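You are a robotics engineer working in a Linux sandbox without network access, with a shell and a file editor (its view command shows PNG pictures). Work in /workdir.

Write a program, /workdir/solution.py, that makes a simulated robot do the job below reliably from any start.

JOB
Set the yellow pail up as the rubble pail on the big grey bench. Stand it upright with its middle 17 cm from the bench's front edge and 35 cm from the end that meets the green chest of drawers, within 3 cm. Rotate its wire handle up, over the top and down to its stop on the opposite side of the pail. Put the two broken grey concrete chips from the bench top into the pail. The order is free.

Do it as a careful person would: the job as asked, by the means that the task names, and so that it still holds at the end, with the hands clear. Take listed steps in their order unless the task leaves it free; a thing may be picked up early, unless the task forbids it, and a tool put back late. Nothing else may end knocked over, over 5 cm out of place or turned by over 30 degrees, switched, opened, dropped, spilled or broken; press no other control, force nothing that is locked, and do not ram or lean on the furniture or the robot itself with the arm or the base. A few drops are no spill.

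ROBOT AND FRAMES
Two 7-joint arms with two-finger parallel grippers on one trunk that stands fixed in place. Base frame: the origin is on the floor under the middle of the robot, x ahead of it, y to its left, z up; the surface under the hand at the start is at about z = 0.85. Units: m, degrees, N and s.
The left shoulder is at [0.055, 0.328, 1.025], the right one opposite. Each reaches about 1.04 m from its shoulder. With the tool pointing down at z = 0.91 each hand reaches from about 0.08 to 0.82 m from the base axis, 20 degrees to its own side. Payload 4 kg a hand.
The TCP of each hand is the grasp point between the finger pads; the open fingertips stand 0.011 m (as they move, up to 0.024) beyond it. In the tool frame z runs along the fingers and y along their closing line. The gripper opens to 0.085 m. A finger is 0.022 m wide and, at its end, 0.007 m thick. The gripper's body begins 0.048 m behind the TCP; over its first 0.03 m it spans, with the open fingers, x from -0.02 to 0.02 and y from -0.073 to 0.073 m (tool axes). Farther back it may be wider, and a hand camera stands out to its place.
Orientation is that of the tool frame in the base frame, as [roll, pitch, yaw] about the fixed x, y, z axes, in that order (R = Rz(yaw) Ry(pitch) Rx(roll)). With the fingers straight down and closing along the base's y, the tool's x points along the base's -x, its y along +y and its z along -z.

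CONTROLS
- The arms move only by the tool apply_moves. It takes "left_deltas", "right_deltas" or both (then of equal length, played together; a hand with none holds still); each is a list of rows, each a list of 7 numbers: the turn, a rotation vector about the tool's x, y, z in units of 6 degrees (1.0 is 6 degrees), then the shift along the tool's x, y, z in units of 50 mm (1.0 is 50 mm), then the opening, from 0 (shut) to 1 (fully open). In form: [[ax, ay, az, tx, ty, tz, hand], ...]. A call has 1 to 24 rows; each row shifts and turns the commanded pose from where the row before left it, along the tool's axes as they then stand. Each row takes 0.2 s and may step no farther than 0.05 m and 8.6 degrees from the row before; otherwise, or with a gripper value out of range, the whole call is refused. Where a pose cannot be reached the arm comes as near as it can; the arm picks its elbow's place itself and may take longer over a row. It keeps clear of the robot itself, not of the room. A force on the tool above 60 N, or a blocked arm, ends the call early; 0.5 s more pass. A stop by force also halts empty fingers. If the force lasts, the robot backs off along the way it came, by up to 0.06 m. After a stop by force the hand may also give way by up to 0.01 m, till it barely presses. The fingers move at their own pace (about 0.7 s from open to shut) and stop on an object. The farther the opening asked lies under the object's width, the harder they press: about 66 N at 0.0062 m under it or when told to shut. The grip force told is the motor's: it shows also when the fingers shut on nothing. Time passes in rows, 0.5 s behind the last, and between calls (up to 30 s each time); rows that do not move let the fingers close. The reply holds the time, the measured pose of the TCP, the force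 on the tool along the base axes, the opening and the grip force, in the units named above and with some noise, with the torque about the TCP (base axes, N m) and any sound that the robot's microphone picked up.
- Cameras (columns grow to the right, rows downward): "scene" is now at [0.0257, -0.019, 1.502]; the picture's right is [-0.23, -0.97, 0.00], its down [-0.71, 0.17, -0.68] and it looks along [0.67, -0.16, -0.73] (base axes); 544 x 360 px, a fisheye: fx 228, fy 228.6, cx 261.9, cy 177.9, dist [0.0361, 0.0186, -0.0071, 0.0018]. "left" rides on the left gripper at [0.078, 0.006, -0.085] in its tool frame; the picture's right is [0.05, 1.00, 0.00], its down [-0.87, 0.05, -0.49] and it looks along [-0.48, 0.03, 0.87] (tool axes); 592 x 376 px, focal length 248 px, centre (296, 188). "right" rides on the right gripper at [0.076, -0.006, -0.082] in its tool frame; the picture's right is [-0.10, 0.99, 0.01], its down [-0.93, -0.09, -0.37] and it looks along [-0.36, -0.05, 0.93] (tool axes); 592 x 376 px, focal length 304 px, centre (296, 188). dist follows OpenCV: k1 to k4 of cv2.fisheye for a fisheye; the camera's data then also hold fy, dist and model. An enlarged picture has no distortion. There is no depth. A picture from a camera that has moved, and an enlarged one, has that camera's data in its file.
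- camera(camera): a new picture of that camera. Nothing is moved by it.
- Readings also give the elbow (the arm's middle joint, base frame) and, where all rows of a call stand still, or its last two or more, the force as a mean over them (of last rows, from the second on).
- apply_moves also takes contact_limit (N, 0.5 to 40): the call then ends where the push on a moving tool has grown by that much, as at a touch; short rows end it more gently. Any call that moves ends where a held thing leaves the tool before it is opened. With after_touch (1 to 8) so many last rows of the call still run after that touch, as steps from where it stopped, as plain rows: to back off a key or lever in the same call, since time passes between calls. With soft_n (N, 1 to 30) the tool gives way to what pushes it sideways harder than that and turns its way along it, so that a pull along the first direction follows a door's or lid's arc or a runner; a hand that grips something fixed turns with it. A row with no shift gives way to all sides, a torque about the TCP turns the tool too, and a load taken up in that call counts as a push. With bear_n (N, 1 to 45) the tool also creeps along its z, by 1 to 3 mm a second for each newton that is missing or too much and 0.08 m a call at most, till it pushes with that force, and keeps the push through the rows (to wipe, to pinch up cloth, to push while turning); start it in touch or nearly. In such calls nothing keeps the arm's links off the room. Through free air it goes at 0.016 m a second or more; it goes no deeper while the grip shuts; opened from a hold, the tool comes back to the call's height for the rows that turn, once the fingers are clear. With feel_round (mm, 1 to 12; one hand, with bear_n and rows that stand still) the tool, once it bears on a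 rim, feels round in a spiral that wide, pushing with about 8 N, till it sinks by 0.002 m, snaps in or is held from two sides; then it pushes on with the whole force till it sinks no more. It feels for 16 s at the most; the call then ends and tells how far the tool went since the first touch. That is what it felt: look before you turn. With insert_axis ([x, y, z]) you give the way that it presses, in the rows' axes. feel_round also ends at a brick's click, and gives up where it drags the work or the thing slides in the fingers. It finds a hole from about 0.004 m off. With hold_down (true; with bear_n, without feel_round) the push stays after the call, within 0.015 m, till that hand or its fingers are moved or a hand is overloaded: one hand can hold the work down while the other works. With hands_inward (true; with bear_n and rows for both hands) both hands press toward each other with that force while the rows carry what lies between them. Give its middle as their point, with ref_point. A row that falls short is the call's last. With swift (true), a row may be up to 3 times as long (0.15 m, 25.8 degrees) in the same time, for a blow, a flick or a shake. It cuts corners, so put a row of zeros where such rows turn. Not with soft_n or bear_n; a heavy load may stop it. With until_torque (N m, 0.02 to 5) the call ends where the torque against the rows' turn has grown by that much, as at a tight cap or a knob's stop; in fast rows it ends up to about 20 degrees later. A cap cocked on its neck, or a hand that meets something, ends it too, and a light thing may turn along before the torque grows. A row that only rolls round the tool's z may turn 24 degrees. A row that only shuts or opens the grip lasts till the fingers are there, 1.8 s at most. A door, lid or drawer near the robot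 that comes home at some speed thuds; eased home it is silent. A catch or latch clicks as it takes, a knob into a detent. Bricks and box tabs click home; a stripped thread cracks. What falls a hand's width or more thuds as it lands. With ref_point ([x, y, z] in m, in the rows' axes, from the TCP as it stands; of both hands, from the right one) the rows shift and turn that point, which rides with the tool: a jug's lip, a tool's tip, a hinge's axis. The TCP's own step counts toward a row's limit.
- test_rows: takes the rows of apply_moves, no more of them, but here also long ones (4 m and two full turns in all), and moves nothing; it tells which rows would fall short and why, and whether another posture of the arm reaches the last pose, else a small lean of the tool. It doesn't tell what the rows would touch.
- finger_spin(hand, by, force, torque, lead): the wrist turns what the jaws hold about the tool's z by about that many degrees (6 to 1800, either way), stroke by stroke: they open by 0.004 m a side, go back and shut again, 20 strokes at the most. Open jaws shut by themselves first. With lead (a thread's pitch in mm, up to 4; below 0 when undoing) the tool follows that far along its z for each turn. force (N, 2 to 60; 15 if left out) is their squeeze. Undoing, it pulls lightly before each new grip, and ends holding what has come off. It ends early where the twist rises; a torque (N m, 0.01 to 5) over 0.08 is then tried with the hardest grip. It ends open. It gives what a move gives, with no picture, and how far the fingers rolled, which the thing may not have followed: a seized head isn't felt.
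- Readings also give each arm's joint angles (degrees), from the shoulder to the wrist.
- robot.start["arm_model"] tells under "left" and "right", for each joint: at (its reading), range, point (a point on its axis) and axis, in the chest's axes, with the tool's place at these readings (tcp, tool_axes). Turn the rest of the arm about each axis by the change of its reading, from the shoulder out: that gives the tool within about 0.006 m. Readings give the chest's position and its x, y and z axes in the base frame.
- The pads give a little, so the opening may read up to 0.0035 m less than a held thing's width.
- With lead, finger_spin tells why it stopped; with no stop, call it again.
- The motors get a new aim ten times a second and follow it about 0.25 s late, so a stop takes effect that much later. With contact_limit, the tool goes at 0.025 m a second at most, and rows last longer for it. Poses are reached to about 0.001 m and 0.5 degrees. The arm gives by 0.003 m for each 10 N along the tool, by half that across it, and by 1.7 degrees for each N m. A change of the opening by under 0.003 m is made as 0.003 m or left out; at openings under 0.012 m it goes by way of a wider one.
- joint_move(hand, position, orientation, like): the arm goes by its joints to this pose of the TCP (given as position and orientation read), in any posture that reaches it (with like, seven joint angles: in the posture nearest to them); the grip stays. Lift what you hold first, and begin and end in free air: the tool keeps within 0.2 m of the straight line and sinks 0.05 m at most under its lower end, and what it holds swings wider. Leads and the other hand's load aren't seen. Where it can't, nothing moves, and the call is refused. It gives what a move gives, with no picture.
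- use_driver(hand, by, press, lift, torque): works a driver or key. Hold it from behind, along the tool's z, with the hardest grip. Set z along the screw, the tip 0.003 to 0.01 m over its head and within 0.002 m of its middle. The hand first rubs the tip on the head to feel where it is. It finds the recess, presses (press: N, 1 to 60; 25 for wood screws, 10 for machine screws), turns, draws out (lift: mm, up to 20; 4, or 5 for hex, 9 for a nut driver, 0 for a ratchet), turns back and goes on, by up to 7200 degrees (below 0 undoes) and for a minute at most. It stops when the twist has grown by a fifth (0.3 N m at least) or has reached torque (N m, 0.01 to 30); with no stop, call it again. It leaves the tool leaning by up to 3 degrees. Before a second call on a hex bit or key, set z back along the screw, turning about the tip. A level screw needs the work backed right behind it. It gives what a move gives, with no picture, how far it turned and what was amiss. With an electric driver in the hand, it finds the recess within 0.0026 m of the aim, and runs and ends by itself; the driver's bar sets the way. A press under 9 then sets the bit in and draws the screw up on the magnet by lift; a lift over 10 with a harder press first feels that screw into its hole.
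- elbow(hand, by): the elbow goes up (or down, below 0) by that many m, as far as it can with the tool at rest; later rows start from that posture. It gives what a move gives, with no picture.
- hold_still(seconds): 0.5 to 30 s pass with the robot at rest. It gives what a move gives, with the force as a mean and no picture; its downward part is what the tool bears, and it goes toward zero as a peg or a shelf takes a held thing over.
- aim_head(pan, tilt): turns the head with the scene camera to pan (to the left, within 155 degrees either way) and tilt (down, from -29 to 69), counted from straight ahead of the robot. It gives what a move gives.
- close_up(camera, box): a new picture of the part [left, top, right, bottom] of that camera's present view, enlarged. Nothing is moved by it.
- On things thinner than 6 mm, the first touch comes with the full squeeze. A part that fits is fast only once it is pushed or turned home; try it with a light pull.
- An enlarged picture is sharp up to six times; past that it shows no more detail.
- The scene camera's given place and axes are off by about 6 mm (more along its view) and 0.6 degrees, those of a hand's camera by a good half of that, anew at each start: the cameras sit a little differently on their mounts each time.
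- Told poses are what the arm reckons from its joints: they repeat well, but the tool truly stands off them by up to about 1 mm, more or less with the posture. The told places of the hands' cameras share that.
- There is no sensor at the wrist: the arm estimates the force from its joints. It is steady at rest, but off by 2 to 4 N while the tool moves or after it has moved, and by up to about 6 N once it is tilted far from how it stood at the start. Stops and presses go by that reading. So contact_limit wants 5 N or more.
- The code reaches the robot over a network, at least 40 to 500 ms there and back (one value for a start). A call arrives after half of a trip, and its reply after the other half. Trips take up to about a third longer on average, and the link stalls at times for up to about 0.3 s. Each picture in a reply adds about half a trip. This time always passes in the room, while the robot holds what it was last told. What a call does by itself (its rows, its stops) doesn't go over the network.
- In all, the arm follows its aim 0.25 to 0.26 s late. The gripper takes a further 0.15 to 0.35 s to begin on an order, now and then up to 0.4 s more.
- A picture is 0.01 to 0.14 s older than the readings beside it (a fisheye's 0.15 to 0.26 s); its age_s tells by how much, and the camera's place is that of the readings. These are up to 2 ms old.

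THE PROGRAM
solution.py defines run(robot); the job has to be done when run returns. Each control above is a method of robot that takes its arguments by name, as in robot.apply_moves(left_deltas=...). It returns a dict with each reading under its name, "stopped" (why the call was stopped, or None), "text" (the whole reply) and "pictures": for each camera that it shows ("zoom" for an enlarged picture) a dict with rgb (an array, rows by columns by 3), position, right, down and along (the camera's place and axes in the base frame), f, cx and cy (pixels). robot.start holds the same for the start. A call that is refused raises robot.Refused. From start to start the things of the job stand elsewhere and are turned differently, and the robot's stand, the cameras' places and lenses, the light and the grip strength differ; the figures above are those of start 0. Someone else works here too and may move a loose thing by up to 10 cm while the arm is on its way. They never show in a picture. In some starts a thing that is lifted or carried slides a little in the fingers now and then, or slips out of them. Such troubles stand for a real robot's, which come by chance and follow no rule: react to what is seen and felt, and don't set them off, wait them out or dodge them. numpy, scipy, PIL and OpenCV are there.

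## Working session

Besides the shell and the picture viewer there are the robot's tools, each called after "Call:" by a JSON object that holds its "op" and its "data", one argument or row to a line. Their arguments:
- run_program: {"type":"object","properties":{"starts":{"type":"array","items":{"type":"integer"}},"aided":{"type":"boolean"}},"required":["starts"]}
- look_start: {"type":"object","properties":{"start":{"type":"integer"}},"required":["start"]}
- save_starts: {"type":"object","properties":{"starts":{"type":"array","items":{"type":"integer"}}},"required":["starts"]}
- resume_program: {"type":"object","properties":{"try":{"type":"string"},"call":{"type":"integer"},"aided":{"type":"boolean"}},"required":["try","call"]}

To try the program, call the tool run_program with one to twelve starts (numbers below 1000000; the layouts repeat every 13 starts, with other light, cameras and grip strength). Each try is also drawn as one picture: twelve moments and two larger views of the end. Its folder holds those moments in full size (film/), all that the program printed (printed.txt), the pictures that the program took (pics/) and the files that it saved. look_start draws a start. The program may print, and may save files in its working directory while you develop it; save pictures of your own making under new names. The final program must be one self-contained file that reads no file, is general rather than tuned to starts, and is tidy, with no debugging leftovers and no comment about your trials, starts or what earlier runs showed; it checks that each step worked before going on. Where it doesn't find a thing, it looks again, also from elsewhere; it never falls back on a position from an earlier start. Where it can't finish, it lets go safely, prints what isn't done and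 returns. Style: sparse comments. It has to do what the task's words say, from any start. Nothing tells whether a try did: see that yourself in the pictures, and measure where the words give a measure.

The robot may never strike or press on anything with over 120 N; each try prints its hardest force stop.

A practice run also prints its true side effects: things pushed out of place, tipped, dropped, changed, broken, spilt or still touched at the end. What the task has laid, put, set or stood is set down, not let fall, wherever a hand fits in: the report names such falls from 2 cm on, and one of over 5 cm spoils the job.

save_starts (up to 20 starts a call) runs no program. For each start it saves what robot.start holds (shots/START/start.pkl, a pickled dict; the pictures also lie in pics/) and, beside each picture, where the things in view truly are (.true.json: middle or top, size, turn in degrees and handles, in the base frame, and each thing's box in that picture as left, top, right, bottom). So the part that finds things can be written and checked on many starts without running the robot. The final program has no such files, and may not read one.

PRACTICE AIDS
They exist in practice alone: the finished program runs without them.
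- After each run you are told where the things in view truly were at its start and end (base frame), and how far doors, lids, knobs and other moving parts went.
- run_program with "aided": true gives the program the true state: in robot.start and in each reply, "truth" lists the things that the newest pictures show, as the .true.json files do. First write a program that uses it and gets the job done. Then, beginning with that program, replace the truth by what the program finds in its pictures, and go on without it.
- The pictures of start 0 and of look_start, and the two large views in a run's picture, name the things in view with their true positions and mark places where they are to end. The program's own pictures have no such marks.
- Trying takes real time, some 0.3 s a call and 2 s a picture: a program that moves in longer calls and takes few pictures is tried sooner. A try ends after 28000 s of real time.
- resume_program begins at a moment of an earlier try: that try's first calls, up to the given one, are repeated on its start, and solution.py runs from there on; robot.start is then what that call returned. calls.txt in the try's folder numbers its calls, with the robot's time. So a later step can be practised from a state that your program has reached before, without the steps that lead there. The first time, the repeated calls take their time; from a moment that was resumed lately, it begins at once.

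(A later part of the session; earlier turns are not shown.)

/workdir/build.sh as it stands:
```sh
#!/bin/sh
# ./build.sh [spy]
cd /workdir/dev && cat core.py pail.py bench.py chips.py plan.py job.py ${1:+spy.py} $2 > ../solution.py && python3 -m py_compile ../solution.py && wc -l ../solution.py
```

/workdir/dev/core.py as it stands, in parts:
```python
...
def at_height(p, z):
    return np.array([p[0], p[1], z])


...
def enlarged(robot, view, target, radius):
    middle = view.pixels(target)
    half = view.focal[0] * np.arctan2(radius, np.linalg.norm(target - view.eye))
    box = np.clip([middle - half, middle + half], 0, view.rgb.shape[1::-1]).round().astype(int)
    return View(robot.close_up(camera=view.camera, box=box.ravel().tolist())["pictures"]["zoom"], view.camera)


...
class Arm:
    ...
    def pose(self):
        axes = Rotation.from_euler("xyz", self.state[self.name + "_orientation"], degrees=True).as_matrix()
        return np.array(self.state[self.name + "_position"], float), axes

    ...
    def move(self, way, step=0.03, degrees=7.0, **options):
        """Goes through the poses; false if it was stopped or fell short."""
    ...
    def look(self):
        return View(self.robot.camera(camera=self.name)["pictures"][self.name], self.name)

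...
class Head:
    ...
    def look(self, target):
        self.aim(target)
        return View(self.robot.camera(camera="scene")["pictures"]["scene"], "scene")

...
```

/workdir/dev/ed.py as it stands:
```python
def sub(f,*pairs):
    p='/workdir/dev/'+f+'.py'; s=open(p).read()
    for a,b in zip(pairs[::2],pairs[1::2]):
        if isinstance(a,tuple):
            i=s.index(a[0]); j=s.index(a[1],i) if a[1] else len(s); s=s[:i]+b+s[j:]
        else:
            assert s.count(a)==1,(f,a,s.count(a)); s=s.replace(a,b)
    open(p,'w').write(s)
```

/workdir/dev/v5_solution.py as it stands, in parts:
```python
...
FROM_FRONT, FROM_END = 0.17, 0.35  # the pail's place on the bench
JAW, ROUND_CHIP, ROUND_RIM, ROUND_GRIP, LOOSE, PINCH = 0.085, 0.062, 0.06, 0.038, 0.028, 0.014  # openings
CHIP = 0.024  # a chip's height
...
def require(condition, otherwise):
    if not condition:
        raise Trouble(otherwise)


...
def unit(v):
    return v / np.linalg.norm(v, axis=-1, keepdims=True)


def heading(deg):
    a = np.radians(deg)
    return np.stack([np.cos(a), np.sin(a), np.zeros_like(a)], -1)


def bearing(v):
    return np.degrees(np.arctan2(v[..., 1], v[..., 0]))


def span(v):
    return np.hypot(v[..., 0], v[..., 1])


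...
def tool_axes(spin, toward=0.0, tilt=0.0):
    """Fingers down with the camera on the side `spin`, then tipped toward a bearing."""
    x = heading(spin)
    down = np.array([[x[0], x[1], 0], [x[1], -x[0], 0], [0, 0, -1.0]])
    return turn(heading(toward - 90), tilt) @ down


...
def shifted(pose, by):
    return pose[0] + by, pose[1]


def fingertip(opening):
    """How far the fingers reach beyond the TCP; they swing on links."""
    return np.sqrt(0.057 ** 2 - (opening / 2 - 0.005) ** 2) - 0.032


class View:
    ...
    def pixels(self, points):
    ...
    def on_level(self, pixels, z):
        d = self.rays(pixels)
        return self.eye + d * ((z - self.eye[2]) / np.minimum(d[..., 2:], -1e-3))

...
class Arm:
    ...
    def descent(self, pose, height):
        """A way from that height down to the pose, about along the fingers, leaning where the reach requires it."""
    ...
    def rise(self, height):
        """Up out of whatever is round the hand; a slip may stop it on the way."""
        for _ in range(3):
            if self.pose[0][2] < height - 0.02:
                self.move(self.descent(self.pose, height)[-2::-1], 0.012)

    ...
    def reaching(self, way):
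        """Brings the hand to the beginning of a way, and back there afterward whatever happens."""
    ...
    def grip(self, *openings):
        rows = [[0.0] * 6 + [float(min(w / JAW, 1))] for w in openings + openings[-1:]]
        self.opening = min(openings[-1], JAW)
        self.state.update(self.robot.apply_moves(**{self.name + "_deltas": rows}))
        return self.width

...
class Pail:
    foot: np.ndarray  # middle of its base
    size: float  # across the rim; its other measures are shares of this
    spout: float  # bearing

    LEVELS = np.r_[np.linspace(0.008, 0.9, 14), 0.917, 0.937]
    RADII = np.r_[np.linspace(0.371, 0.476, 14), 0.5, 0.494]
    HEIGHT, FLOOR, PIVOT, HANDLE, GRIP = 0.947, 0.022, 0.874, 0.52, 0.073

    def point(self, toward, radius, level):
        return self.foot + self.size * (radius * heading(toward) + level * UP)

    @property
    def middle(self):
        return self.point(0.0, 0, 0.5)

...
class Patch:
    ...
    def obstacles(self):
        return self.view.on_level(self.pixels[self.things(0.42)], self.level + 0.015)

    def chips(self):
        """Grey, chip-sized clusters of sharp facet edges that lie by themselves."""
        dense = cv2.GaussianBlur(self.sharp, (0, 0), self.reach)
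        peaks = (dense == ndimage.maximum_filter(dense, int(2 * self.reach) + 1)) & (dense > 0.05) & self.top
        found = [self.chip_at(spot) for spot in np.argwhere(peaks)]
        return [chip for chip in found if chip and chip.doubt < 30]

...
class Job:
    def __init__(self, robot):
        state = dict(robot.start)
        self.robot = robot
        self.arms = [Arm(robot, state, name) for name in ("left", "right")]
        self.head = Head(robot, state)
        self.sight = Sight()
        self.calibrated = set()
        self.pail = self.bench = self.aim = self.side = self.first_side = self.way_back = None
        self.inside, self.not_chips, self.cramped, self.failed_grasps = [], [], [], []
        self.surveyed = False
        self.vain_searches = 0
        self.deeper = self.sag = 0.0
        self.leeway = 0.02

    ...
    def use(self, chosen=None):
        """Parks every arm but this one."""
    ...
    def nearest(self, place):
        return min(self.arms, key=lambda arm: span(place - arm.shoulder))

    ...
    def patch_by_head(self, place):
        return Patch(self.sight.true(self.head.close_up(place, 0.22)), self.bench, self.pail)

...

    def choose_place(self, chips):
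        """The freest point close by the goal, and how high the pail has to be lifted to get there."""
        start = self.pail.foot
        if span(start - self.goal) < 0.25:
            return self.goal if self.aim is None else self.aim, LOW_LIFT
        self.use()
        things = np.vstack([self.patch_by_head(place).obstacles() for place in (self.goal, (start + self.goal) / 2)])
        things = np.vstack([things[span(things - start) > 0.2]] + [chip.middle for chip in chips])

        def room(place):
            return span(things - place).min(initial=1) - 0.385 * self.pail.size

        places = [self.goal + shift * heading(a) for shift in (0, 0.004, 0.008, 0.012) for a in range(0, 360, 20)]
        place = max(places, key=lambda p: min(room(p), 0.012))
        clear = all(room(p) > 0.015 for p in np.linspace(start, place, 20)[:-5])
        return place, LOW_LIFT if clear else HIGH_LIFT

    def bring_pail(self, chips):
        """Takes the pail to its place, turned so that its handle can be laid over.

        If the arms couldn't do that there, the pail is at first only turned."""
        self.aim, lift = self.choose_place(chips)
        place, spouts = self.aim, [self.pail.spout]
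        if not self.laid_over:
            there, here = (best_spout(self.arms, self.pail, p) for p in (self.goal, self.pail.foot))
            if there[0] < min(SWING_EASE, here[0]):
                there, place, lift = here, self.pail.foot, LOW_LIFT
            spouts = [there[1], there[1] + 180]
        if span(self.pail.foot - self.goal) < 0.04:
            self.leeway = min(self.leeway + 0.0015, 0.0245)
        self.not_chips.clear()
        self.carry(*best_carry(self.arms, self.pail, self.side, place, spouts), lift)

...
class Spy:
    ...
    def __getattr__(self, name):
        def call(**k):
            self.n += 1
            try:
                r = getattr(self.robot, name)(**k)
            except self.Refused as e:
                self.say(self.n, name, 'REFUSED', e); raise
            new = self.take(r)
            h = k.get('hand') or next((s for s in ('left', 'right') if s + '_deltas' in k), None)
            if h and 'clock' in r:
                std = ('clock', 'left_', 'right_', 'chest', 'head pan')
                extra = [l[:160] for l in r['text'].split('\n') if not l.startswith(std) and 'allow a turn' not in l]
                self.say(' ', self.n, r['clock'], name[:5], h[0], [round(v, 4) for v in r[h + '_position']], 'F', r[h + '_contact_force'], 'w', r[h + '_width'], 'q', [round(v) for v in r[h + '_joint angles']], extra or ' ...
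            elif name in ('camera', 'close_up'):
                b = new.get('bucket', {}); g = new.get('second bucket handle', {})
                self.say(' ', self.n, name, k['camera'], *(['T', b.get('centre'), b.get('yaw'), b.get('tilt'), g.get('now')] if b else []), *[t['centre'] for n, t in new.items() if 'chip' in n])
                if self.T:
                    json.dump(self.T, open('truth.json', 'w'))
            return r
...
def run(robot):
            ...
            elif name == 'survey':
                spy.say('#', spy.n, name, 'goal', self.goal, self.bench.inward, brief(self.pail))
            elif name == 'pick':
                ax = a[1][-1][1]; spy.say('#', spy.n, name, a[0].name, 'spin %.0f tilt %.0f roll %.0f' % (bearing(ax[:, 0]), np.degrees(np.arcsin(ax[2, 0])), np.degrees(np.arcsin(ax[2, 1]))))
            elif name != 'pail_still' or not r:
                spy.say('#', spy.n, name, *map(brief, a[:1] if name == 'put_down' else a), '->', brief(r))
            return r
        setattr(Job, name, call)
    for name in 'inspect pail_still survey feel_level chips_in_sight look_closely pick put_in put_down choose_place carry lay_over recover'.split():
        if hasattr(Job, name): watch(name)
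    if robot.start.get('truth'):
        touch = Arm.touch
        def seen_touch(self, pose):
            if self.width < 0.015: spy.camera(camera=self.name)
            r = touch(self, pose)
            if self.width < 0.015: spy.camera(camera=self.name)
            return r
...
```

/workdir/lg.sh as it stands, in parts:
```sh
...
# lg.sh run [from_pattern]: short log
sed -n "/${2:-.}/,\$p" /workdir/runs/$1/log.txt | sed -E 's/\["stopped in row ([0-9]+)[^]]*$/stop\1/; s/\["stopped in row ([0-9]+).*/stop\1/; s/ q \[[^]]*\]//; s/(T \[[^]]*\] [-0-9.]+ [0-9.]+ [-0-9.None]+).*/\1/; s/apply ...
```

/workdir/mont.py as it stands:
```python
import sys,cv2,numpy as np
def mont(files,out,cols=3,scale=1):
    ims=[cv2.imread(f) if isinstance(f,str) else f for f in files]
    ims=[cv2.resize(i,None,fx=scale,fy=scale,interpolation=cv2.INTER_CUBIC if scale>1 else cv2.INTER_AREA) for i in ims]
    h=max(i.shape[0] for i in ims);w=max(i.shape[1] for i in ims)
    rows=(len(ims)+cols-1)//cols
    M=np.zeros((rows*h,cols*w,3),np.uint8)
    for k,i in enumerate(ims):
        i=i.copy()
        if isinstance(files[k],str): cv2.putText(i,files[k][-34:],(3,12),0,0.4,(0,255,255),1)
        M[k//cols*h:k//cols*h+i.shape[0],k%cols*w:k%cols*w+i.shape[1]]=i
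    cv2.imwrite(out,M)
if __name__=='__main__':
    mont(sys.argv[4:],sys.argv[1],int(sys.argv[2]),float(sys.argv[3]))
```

```bash
cd /workdir && cat > dev/t10.py <<'EOF'

def run(robot):
    state = dict(robot.start); state.update(robot.camera(camera="left"))
    import pickle
    state.setdefault("arm_model", MODEL)
    if "left_position" not in state: state.update(robot.hold_still(seconds=0.5))
    arm = Arm(robot, state, "left"); arm.opening = 0
    p, axes = arm.pose
    enlarged(robot, arm.look(), p + 0.02 * axes[:, 2], 0.04)
    print(arm.move([(at_height(p, 0.912), axes)], 0.015, contact_limit=9), arm.pose[0], arm.width, arm.state['stopped'])
    enlarged(robot, arm.look(), arm.pose[0] + 0.02 * axes[:, 2], 0.04)
EOF
python3 -c "
import pickle;print('MODEL =',pickle.load(open('/workdir/shots/0/start.pkl','rb'))['arm_model'])" >> dev/t10.py
cd dev && cat core.py pail.py bench.py chips.py plan.py job.py t10.py > ../solution.py
```

```text
(no output)
```

Call:
{"op": "resume_program", "data": {
  "try": "025_start367",
  "call": 136,
  "aided": true
}}

```text
start 367: the program ran to its end; ended at 331 s after 6 calls; force stops 0; side effects: concrete chip was dropped, not set down; concrete chip was let fall 16 cm into its place; picture: runs/027_start367/film.png
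truly, at the start (base frame, m): bucket middle [0.613, -0.282, 0.986], turned -177.0 degrees; second bucket handle middle [0.606, -0.144, 1.097], turned to 93.0 degrees (shut 93.0, open -93.0); concrete chip middle [0.543, 0.062, 0.86], turned -123.0 degrees; rebound hammer plunger middle [0.726, 0.316, 0.873], slid to -0.0 (shut 0.0, open 0.06)
truly, at the end (base frame, m): bucket middle [0.609, 0.26, 0.986], turned 177.0 degrees; main bench top [0.905, -0.317, 0.848], turned -86.0 degrees; second bucket handle middle [0.615, 0.399, 1.097], turned to 93.0 degrees (shut 93.0, open -93.0); concrete chip middle [0.674, 0.222, 0.868], turned -177.0 degrees; concrete chip middle [0.587, 0.267, 0.864], turned -135.0 degrees; mould oil pot middle [0.89, 0.099, 0.87], turned -123.0 degrees
truly, parts that move: second bucket handle turns from 93 (shut) to -93 (open) degrees: 93 at the start, 93 to 93 on the way, 93 at the end; rebound hammer plunger slides from 0 (shut) to 60 (open) mm: -0 at the start, -0 to -0 on the way, -0 at the end
False [0.616  0.3061 1.0569] 0.0256 stopped in row 10 (left hand): the held thing left the tool; the commanded pose is now the measured one
```

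```bash
cd /workdir && ls runs/027_start367/pics | grep png; python3 mont.py v/b3.png 2 0.9 $(ls runs/027_start367/pics/*zoom.png | head -1) $(ls runs/025_start367/pics/*zoom.png | python3 -c "
import sys,json
for f in sys.stdin.read().split():
    j=json.load(open(f[:-4]+'.json'))
    if j['position'][0]>.7: print(f)" | tail -1)
```

```text
167_zoom.png
168_left.png
169_left.png
170_zoom.png
172_left.png
173_zoom.png
```

View /workdir/v/b3.png

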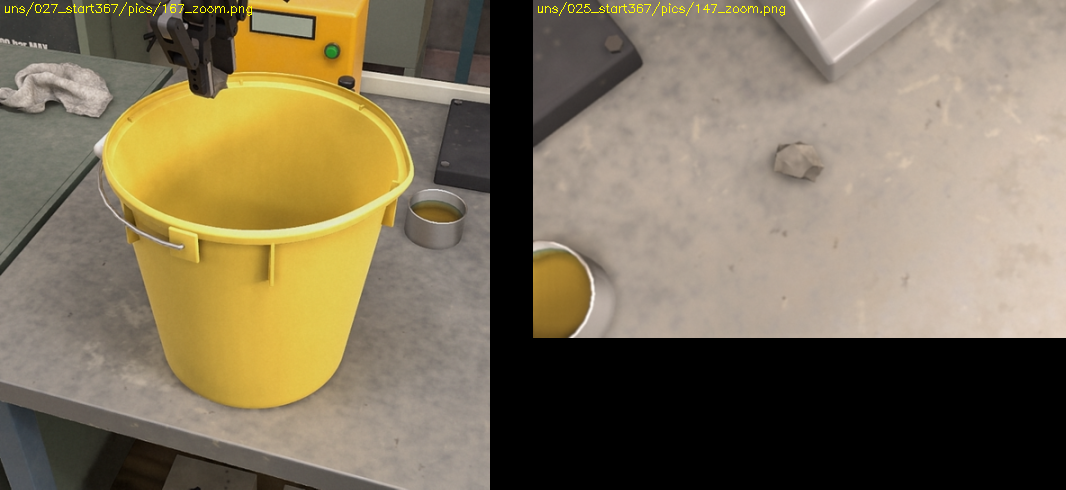

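View /workdir/runs/027_start367/pics/170_zoom.png

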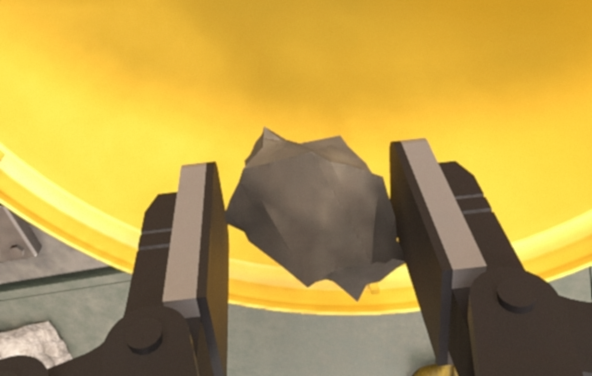

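```bash
cd /workdir && tail -8 runs/027_start367/calls.txt | tr '\n' ';'; echo; cat > pk.py <<'EOF'
import sys,glob,re
out=[]
for d in sorted(glob.glob('/workdir/runs/%s_start*'%sys.argv[1])):
    ws=[]
    for l in open(d+'/log.txt'):
        m=re.search(r'\[(.*?)\] F .* w (\S+)',l)
        if 'look_closely' in l: ws=[]; c=l.split('->')[-1].strip()[7:-2]
        elif m: ws.append((float(m[2])*1000,float(m[1].split(',')[2])))
        if l[0]=='#' and ' pick ' in l: p=l.split(' pick ')[1].strip()
        if ' put_in ' in l:
            w=[w for w,z in ws if 15<w<46]; k=[i for i,(w,z) in enumerate(ws) if 15<w<46]
            out.append((int(d.split('start')[1])%13,c[:5],d[-3:],p,w[0],w[-1],1000*(ws[k[-1]][1]-ws[k[0]][1])))
for o in sorted(out):
    if abs(o[4]-o[5])>.8 or 'tilt 4' in o[3] or 'tilt 3' in o[3]: print('L%d %s %s %s w %.1f>%.1f dz %.0f'%o)
print(len(out))
EOF
python3 pk.py '02[1-5]'
```

```text
135 324.0 s hold_still;136 324.1 s close_up;137 324.2 s camera;138 324.3 s camera;139 324.4 s close_up;140 330.3 s apply_moves;141 330.4 s camera;142 330.5 s close_up;
L0  0.66 117 right spin 95 tilt 0 roll 0 w 31.3>29.6 dz 4
L0  0.66 208 right spin 95 tilt 0 roll 0 w 31.4>27.5 dz 4
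L0  0.66 312 right spin 95 tilt 0 roll 0 w 30.8>29.2 dz 6
L1  0.67 118 right spin -47 tilt 48 roll -0 w 33.3>32.3 dz 11
L1  0.67 300 right spin -47 tilt 48 roll -0 w 33.3>32.7 dz 10
L1 0.829 300 left spin 26 tilt 20 roll 11 w 38.9>37.0 dz 12
L3  0.87 133 left spin -13 tilt 48 roll 0 w 30.0>29.7 dz 19
L3  0.87 211 left spin -13 tilt 48 roll 0 w 27.5>26.4 dz 26
L3  0.87 302 left spin -13 tilt 48 roll -0 w 27.6>27.2 dz 23
L3  0.87 302 left spin -13 tilt 48 roll 0 w 27.6>27.2 dz 23
L3  0.87 315 left spin -13 tilt 48 roll 0 w 31.5>30.7 dz 18
L3  0.87 328 left spin -13 tilt 48 roll -0 w 29.3>28.0 dz 20
L3  0.87 341 left spin -13 tilt 48 roll -0 w 29.3>28.8 dz 22
L3  0.87 354 left spin -13 tilt 48 roll -0 w 33.5>33.2 dz 16
L3  0.87 367 left spin -13 tilt 48 roll 0 w 37.3>25.6 dz 179
L4  0.64 121 right spin 54 tilt 0 roll 0 w 28.3>26.8 dz 4
L4 0.772 121 right spin 88 tilt 20 roll 11 w 30.7>26.8 dz 13
L5  0.74 122 right spin -23 tilt 30 roll 10 w 31.0>30.2 dz 6
L5  0.78 200 left spin -16 tilt 30 roll 0 w 36.8>33.2 dz 17
L6 0.831 201 right spin -2 tilt 48 roll 0 w 35.6>35.2 dz 18
L6 0.831 305 right spin 13 tilt 40 roll 0 w 38.4>36.5 dz 21
L7  0.80 124 right spin 31 tilt 20 roll -0 w 30.7>29.9 dz 10
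L7  0.80 202 right spin 31 tilt 20 roll -0 w 32.8>31.9 dz 8
L9  0.64 308 right spin 128 tilt -10 roll -0 w 28.1>26.9 dz 1
L10  0.63 140 right spin 102 tilt -10 roll 0 w 31.2>28.8 dz 10
L10 0.492 140 right spin -31 tilt 0 roll 0 w 32.1>31.2 dz 7
L11  0.63 310 right spin 128 tilt -20 roll 0 w 26.0>24.8 dz 8
L11  0.84 141 left spin 3 tilt 48 roll -0 w 24.4>23.9 dz 25
L11  0.84 206 left spin 3 tilt 48 roll -0 w 25.2>24.9 dz 22
L11  0.84 310 left spin 3 tilt 48 roll -0 w 24.4>24.4 dz 26
86
```

```bash
cd /workdir && python3 - <<'EOF'
exec(open('/workdir/dev/ed.py').read())
sub('chips','''    def chips(self):
''','''    def rod_within(self, place, radius):
        """If the rebound hammer's rod reaches into that circle: the dark neck behind it, and the bearing there."""
        things = self.obstacles()
        end = min(things[span(things - place) < radius], key=lambda p: span(p - place), default=None)
        if end is None:
            return None
        rod = things[span(things - end) < 0.03].mean(0)
        dark = self.pixels[(span(self.ground - rod) < 0.11) & (self.light < -0.8)]
        if len(dark) < self.reach ** 2:
            return None
        neck = self.view.on_level(np.median(dark, 0), self.level + 0.013)
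        return (neck, bearing(neck - rod)) if 0.045 < span(neck - rod) < 0.075 else None

    def chips(self):
''')
sub('job','''        self.surveyed = False
''','''        self.surveyed = self.made_room = False
''','''    def choose_place(self, chips):
''','''    def make_room(self):
        """Eases the hammer back by its neck, once and only a little, if its sprung rod is in the pail's way."""
        self.use()
        in_the_way = self.patch_by_head(self.goal).rod_within(self.goal, Pail.FOOT * self.pail.size)
        if not in_the_way:
            return
        neck, along = in_the_way
        arm = self.nearest(neck)
        arm.opening = 2 * ASTRIDE_ROD
        bears = at_height(neck - 0.024 * heading(along), self.sight.level + 0.01 + fingertip(ASTRIDE_ROD)), tool_axes(along)
        way = arm.descent(shifted(bears, -0.018 * heading(along)), self.height)
        with arm.reaching(way):
            require(arm.move(way[1:], 0.015, contact_limit=7), "the hand met something near the hammer")
            arm.grip(ASTRIDE_ROD)
            self.made_room = True
            arm.move([bears, shifted(bears, 0.028 * unit(at_height(way[-1][0] - self.goal, 0)))], 0.003, contact_limit=20)
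            arm.move([shifted(arm.pose, -0.01 * heading(along))])
            arm.grip(2 * ASTRIDE_ROD)
            arm.rise(self.height)

    def choose_place(self, chips):
''','- 0.385 * self.pail.size','- Pail.FOOT * self.pail.size',
'''        self.aim, lift = self.choose_place(chips)
''','''        if not self.made_room and span(self.pail.foot - self.goal) > 0.35:
            self.make_room()
        self.aim, lift = self.choose_place(chips)
''')
sub('pail','HEIGHT, FLOOR, PIVOT, HANDLE, GRIP = 0.947, 0.022, 0.874, 0.52, 0.073','HEIGHT, FLOOR, FOOT, PIVOT, HANDLE, GRIP = 0.947, 0.022, 0.385, 0.874, 0.52, 0.073')
sub('core','JAW, ROUND_CHIP, ROUND_RIM, ROUND_GRIP, LOOSE, PINCH = 0.085, 0.062, 0.06, 0.038, 0.028, 0.014  # openings',
'JAW, ROUND_CHIP, ROUND_RIM, ASTRIDE_ROD = 0.085, 0.062, 0.06, 0.021  # openings\nROUND_GRIP, LOOSE, PINCH = 0.038, 0.028, 0.014  # openings for the handle')
sub('spy',"choose_place carry","make_room choose_place carry","if 'chip' in n])","if 'chip' in n], *[('HAM', n[-7:], t['centre'], t.get('yaw'), t.get('tilt')) for n, t in new.items() if 'hammer' in n and 'rebound' in n or n.endswith('tester')])")
EOF
./build.sh spy
```

```text
1332 ../solution.py
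```

Call:
{"op": "run_program", "data": {
  "starts": [354,312,300,211],
  "aided": true
}}

```text
start 354: the program ran to its end; ended at 1543 s after 788 calls; force stops 0; side effects: none; picture: runs/028_start354/film.png
truly, at the start (base frame, m): bucket middle [0.613, -0.282, 0.986], turned -177.0 degrees; second bucket handle middle [0.606, -0.144, 1.097], turned to 93.0 degrees (shut 93.0, open -93.0); concrete chip middle [0.543, 0.062, 0.86], turned -123.0 degrees; rebound hammer plunger middle [0.726, 0.316, 0.873], slid to -0.0 (shut 0.0, open 0.06)
truly, at the end (base frame, m): bucket middle [0.583, 0.248, 0.986], turned 173.0 degrees; main bench top [0.905, -0.317, 0.848], turned -86.0 degrees; second bucket handle middle [0.6, 0.386, 1.097], turned to 93.0 degrees (shut 93.0, open -93.0); concrete chip middle [0.656, 0.286, 0.865], turned -50.0 degrees; concrete chip middle [0.631, 0.316, 0.864], turned -45.0 degrees
truly, parts that move: second bucket handle turns from 93 (shut) to -93 (open) degrees: 93 at the start, 93 to 93 on the way, 93 at the end; rebound hammer plunger slides from 0 (shut) to 60 (open) mm: -0 at the start, -0 to 7.2 on the way, -0 at the end; ultrasonic pulse tester sliding probe slides from 0 (shut) to 46 (open) mm: 0 at the start, 0 to 0 on the way, 0 at the end; bench scale tare button slides from 0 (shut) to 2 (open) mm: -0 at the start, -0 to -0 on the way, -0 at the end; cube height gauge jaw slides from 0 (shut) to 80 (open) mm: 0.3 at the start, 0.3 to 0.3 on the way, 0.3 at the end
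Not done: standing the pail in its place; laying the handle over

start 312: the program ran to its end; ended at 454 s after 189 calls; force stops 0; side effects: none; picture: runs/028_start312/film.png
truly, at the start (base frame, m): bucket middle [0.5, -0.403, 0.986], turned -12.0 degrees; second bucket handle middle [0.473, -0.537, 1.094], turned to 93.0 degrees (shut 93.0, open -93.0); concrete chip middle [0.659, -0.113, 0.862], turned 96.0 degrees; probe thermometer middle [0.397, -0.705, 0.86], turned -107.0 degrees
truly, at the end (base frame, m): bucket middle [0.576, 0.177, 0.986], turned -5.0 degrees; main bench top [0.771, -0.445, 0.85], turned -96.0 degrees; second bucket handle middle [0.587, 0.313, 1.094], turned to -93.0 degrees (shut 93.0, open -93.0); concrete chip middle [0.555, 0.179, 0.866], turned -6.0 degrees; concrete chip middle [0.576, 0.135, 0.866], turned 56.0 degrees
truly, parts that move: second bucket handle turns from 93 (shut) to -93 (open) degrees: 93 at the start, -93 to 93 on the way, -93 at the end; rebound hammer plunger slides from 0 (shut) to 60 (open) mm: -0 at the start, -0 to -0 on the way, -0 at the end; ultrasonic pulse tester sliding probe slides from 0 (shut) to 46 (open) mm: 0 at the start, 0 to 0 on the way, 0 at the end; bench scale tare button slides from 0 (shut) to 2 (open) mm: -0 at the start, -0 to -0 on the way, -0 at the end; cube height gauge jaw slides from 0 (shut) to 80 (open) mm: 0.3 at the start, 0.3 to 0.3 on the way, 0.3 at the end
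The pail stands in its place, with its handle laid over and both chips in it.

start 300: the program ran to its end; ended at 443 s after 187 calls; force stops 0; side effects: none; picture: runs/028_start300/film.png
truly, at the start (base frame, m): bucket middle [0.649, -0.175, 0.981], turned -15.0 degrees; second bucket handle middle [0.615, -0.303, 1.087], turned to 93.0 degrees (shut 93.0, open -93.0); concrete chip middle [0.829, 0.058, 0.862], turned -108.0 degrees; concrete chip middle [0.674, -0.006, 0.861], turned 11.0 degrees; probe thermometer middle [0.513, -0.592, 0.858], turned -141.0 degrees; rebound hammer plunger middle [0.697, 0.362, 0.874], slid to -0.0 (shut 0.0, open 0.06); mould of fresh concrete middle [0.839, -0.462, 0.905], turned -83.0 degrees
truly, at the end (base frame, m): bucket middle [0.569, 0.324, 0.981], turned 8.0 degrees; main bench top [0.865, -0.263, 0.848], turned -85.0 degrees; second bucket handle middle [0.551, 0.456, 1.087], turned to -93.0 degrees (shut 93.0, open -93.0); concrete chip middle [0.532, 0.366, 0.866], turned -177.0 degrees; concrete chip middle [0.558, 0.319, 0.865], turned -95.0 degrees
truly, parts that move: second bucket handle turns from 93 (shut) to -93 (open) degrees: 93 at the start, -93 to 93 on the way, -93 at the end; rebound hammer plunger slides from 0 (shut) to 60 (open) mm: -0 at the start, -0 to -0 on the way, -0 at the end; ultrasonic pulse tester sliding probe slides from 0 (shut) to 46 (open) mm: 0 at the start, 0 to 0 on the way, 0 at the end; bench scale tare button slides from 0 (shut) to 2 (open) mm: -0 at the start, -0 to -0 on the way, -0 at the end; cube height gauge jaw slides from 0 (shut) to 80 (open) mm: 0.3 at the start, 0.3 to 0.3 on the way, 0.3 at the end; ultrasonic pulse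 tester pulse button slides from 0 (shut) to 4 (open) mm: -0 at the start, -0 to -0 on the way, -0 at the end
The pail stands in its place, with its handle laid over and both chips in it.

start 211: the program ran to its end; ended at 553 s after 225 calls; force stops 0; side effects: none; picture: runs/028_start211/film.png
truly, at the start (base frame, m): bucket middle [0.613, -0.282, 0.986], turned -177.0 degrees; second bucket handle middle [0.606, -0.144, 1.097], turned to 93.0 degrees (shut 93.0, open -93.0); concrete chip middle [0.876, -0.112, 0.861], turned -153.0 degrees; concrete chip middle [0.543, 0.062, 0.86], turned -123.0 degrees; rebound hammer plunger middle [0.726, 0.316, 0.873], slid to -0.0 (shut 0.0, open 0.06)
truly, at the end (base frame, m): bucket middle [0.612, 0.269, 0.986], turned 176.0 degrees; main bench top [0.905, -0.317, 0.848], turned -86.0 degrees; second bucket handle middle [0.601, 0.131, 1.097], turned to -93.0 degrees (shut 93.0, open -93.0); concrete chip middle [0.619, 0.246, 0.865], turned -49.0 degrees; concrete chip middle [0.584, 0.284, 0.864], turned -123.0 degrees
truly, parts that move: second bucket handle turns from 93 (shut) to -93 (open) degrees: 93 at the start, -93 to 93 on the way, -93 at the end; rebound hammer plunger slides from 0 (shut) to 60 (open) mm: -0 at the start, -0 to 1.1 on the way, -0 at the end; ultrasonic pulse tester sliding probe slides from 0 (shut) to 46 (open) mm: 0 at the start, 0 to 0 on the way, 0 at the end; cube height gauge jaw slides from 0 (shut) to 80 (open) mm: 0.3 at the start, 0.3 to 0.3 on the way, 0.3 at the end
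The pail stands in its place, with its handle laid over and both chips in it.
```

```bash
cd /workdir; for n in 354 211 312 300; do echo == $n; grep -v 'close_up\|camera' runs/028_start$n/log.txt | grep -B6 -A1 ' make_room' | sed -E 's/ q \[[^]]*\]//; s/\["stopped in row ([0-9]+).*/stop\1/; s/apply //' | cut -c1-110 | grep -v 'make_room\| 1\.[12][0-9]*\] F'; grep -o "('HAM', '[^)]*)" runs/028_start$n/log.txt | sort -s -k2,2 | uniq | cut -c8- | head -7 | tr '\n' ' '; echo; done; python3 cy.py 028 | cut -c10-13,50- | awk '{c[$1]++} c[$1]<7'
```

```text
== 354
  84 216.1 l [0.7549, 0.3344, 0.8819] F [-11.5, -6.5, 3.2] w 0.0216  
  85 216.9 l [0.7529, 0.3355, 0.8821] F [4.4, -1.1, 0.4] w 0.0216  
  86 218.7 l [0.7529, 0.3354, 0.8821] F [0.6, -0.5, 0.4] w 0.0423  
 ' hammer', [0.855, 0.421, 0.875], -139.0, 0)  'plunger', [0.74, 0.32, 0.873], None, None)  'plunger', [0.742, 0.322, 0.873], None, None)  'plunger', [0.741, 0.321, 0.873], None, None)  'plunger', [0.741, 0.32, 0.873], None, None)  'plunger', [0.74, 0.32, 0.873], None, None)  'plunger', [0.745, 0.324, 0.873], None, None) 
== 211
  85 231.0 l [0.7574, 0.3398, 0.882] F [-2.8, -2.3, -1.3] w 0.0211  
  86 231.9 l [0.7506, 0.3353, 0.8821] F [0.7, 0.2, 0.1] w 0.0211  
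  87 233.4 l [0.7509, 0.3344, 0.8821] F [0.3, 0.1, -0.7] w 0.042  
 ' hammer', [0.858, 0.425, 0.875], -140.0, 0)  ' hammer', [0.862, 0.429, 0.875], -138.0, 0)  'plunger', [0.726, 0.316, 0.873], None, None)  'plunger', [0.74, 0.327, 0.873], None, None)  'plunger', [0.744, 0.328, 0.873], None, None)  'plunger', [0.75, 0.327, 0.873], None, None)  'plunger', [0.75, 0.326, 0.873], None, None) 
== 312
  112 286.2 l [0.7474, 0.1968, 0.883] F [-12.0, -2.7, 0.2] w 0.0216  
  113 286.9 l [0.7444, 0.1968, 0.8836] F [0.6, 1.8, 0.1] w 0.0213  
  114 288.5 l [0.7446, 0.1969, 0.8838] F [1.0, 1.7, -0.5] w 0.0421  
 ' hammer', [0.849, 0.281, 0.877], -142.0, 0)  'plunger', [0.717, 0.189, 0.875], None, None)  'plunger', [0.73, 0.186, 0.875], None, None) 
== 300
  84 214.6 l [0.7249, 0.3808, 0.8825] F [-2.4, -2.2, 0.2] w 0.0208  
  85 215.3 l [0.7199, 0.3748, 0.8828] F [0.4, 1.0, -1.3] w 0.0208  
  86 216.7 l [0.7192, 0.3747, 0.8819] F [0.2, 0.9, -0.9] w 0.0419  
 ' hammer', [0.791, 0.497, 0.875], -121.0, 0)  'plunger', [0.697, 0.362, 0.874], None, None)  'plunger', [0.712, 0.366, 0.874], None, None) 
211 and dz 5.6 stop toward hand 4 side 9
211 d dz -4.0      toward hand 1 side 1
300 dz 0.2      toward hand 5 side 11
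312 dz 0.6      toward hand 2 side -1
354 and dz 10.2 stop toward hand 12 side 6
354 d dz 1.2 stop toward hand 25 side 3
354 d dz 6.8 stop toward hand 35 side -0
354 d dz 5.1 stop toward hand 32 side 1
354 d dz 7.3 stop toward hand 29 side 0
354 d dz 6.9 stop toward hand 38 side 0
```

```bash
cd /workdir && awk '/ choose_place/{k++} k==3' runs/028_start354/log.txt | sed -E 's/ q \[[^]]*\]//; s/\["stopped in row ([0-9]+).*/stop\1/; s/apply //; s/(T \[[^]]*\] [-0-9.]+ [0-9.]+).*/\1/' | cut -c1-100 | sed -n '5,18p'
```

```text
  201 475.0 l [0.4606, 0.1981, 1.0984] F [0.1, -0.8, 0.4] w 0.0604  
  204 close_up scene T [0.586, 0.254, 0.986] 173.0 0
  205 480.2 l [0.4605, 0.1974, 1.0989] F [0.2, -2.0, 0.7] w 0.0072  
  206 481.8 l [0.46, 0.1967, 1.1144] F [-0.4, -0.1, -6.8] w 0.0068  
  207 484.0 l [0.497, 0.2119, 1.1152] F [-8.0, -3.4, -3.2] w 0.0072  
  208 camera left T [0.615, 0.268, 0.996] 174.0 3
  209 485.9 l [0.4943, 0.2094, 1.1113] F [-5.5, -1.9, -0.5] w 0.0072 stop6
  210 camera left T [0.612, 0.264, 0.992] 174.0 3
  211 camera left T [0.612, 0.264, 0.992] 174.0 3
  212 487.8 l [0.4928, 0.2083, 1.1109] F [-3.5, -0.5, -2.1] w 0.0072 stop5
  213 camera left T [0.611, 0.263, 0.991] 174.0 3
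  214 491.8 l [0.492, 0.2076, 1.1102] F [0.2, 0.4, -3.3] w 0.06  
  215 494.2 l [0.4814, 0.2028, 1.1966] F [-0.4, -0.6, -0.1] w 0.0604  
  218 close_up scene T [0.579, 0.247, 0.986] 177.0 0
```

```bash
cd /workdir; python3 - <<'EOF'
s=open('/workdir/dev/t10.py').read()
a=s.index("    p, axes = arm.pose"); b=s.index("MODEL =")
s=s[:a]+'''    def show(tag):
        t = [t for t in robot.camera(camera="left")["truth"] if t["name"] == "bucket"]
        print(tag, arm.pose[0], arm.width, t and (t[0]["centre"], t[0].get("tilt")))
    show("held")
    for w in np.linspace(arm.width, ROUND_RIM, 9)[1:]:
        arm.grip(w); show("open")
    arm.rise(1.16); show("risen")
'''+s[b:]
open('/workdir/dev/t11.py','w').write(s)
EOF
cd dev && cat core.py pail.py bench.py chips.py plan.py job.py t11.py > ../solution.py
```

```text
(no output)
```

Call:
{"op": "resume_program", "data": {
  "try": "024_start309",
  "call": 154,
  "aided": true
}}

```text
start 309: the program ran to its end; ended at 416 s after 20 calls; force stops 0; side effects: none; picture: runs/029_start309/film.png
truly, at the start (base frame, m): bucket middle [0.714, -0.25, 0.969], turned 97.0 degrees; concrete chip middle [0.634, -0.033, 0.859], turned -83.0 degrees; concrete chip middle [0.488, 0.087, 0.858], turned 92.0 degrees; probe thermometer middle [0.515, -0.688, 0.856], turned -112.0 degrees; mould of fresh concrete middle [0.817, -0.519, 0.902], turned -84.0 degrees
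truly, at the end (base frame, m): bucket middle [0.601, 0.259, 0.969], turned 173.0 degrees; main bench top [0.863, -0.332, 0.846], turned -90.0 degrees; second bucket handle middle [0.615, 0.382, 1.067], turned to 93.0 degrees (shut 93.0, open -93.0); concrete chip middle [0.626, 0.274, 0.863], turned 32.0 degrees; concrete chip middle [0.608, 0.243, 0.862], turned -167.0 degrees
truly, parts that move: rebound hammer plunger slides from 0 (shut) to 60 (open) mm: -0 at the start, -0 to -0 on the way, -0 at the end; ultrasonic pulse tester sliding probe slides from 0 (shut) to 46 (open) mm: 0 at the start, 0 to 0 on the way, 0 at the end; second bucket handle turns from 93 (shut) to -93 (open) degrees: 93 at the start, 93 to 93 on the way, 93 at the end
held [0.51   0.217  1.0643] 0.0061 ([0.626, 0.271, 0.975], 4)
open [0.511  0.2172 1.0657] 0.0128 ([0.621, 0.268, 0.968], 0)
open [0.511  0.2172 1.0649] 0.0197 ([0.618, 0.267, 0.968], 0)
open [0.5109 0.2172 1.0652] 0.0267 ([0.615, 0.266, 0.968], 0)
open [0.5109 0.2173 1.0651] 0.0328 ([0.612, 0.265, 0.968], 0)
open [0.5109 0.2173 1.0651] 0.0397 ([0.609, 0.263, 0.968], 0)
open [0.5108 0.2173 1.0649] 0.0467 ([0.606, 0.262, 0.968], 0)
open [0.5106 0.2174 1.065 ] 0.0536 ([0.602, 0.26, 0.968], 0)
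open [0.5103 0.2177 1.0646] 0.0609 ([0.601, 0.259, 0.969], 0)
risen [0.4913 0.2089 1.1603] 0.0609 ([0.601, 0.259, 0.969], 0)
```

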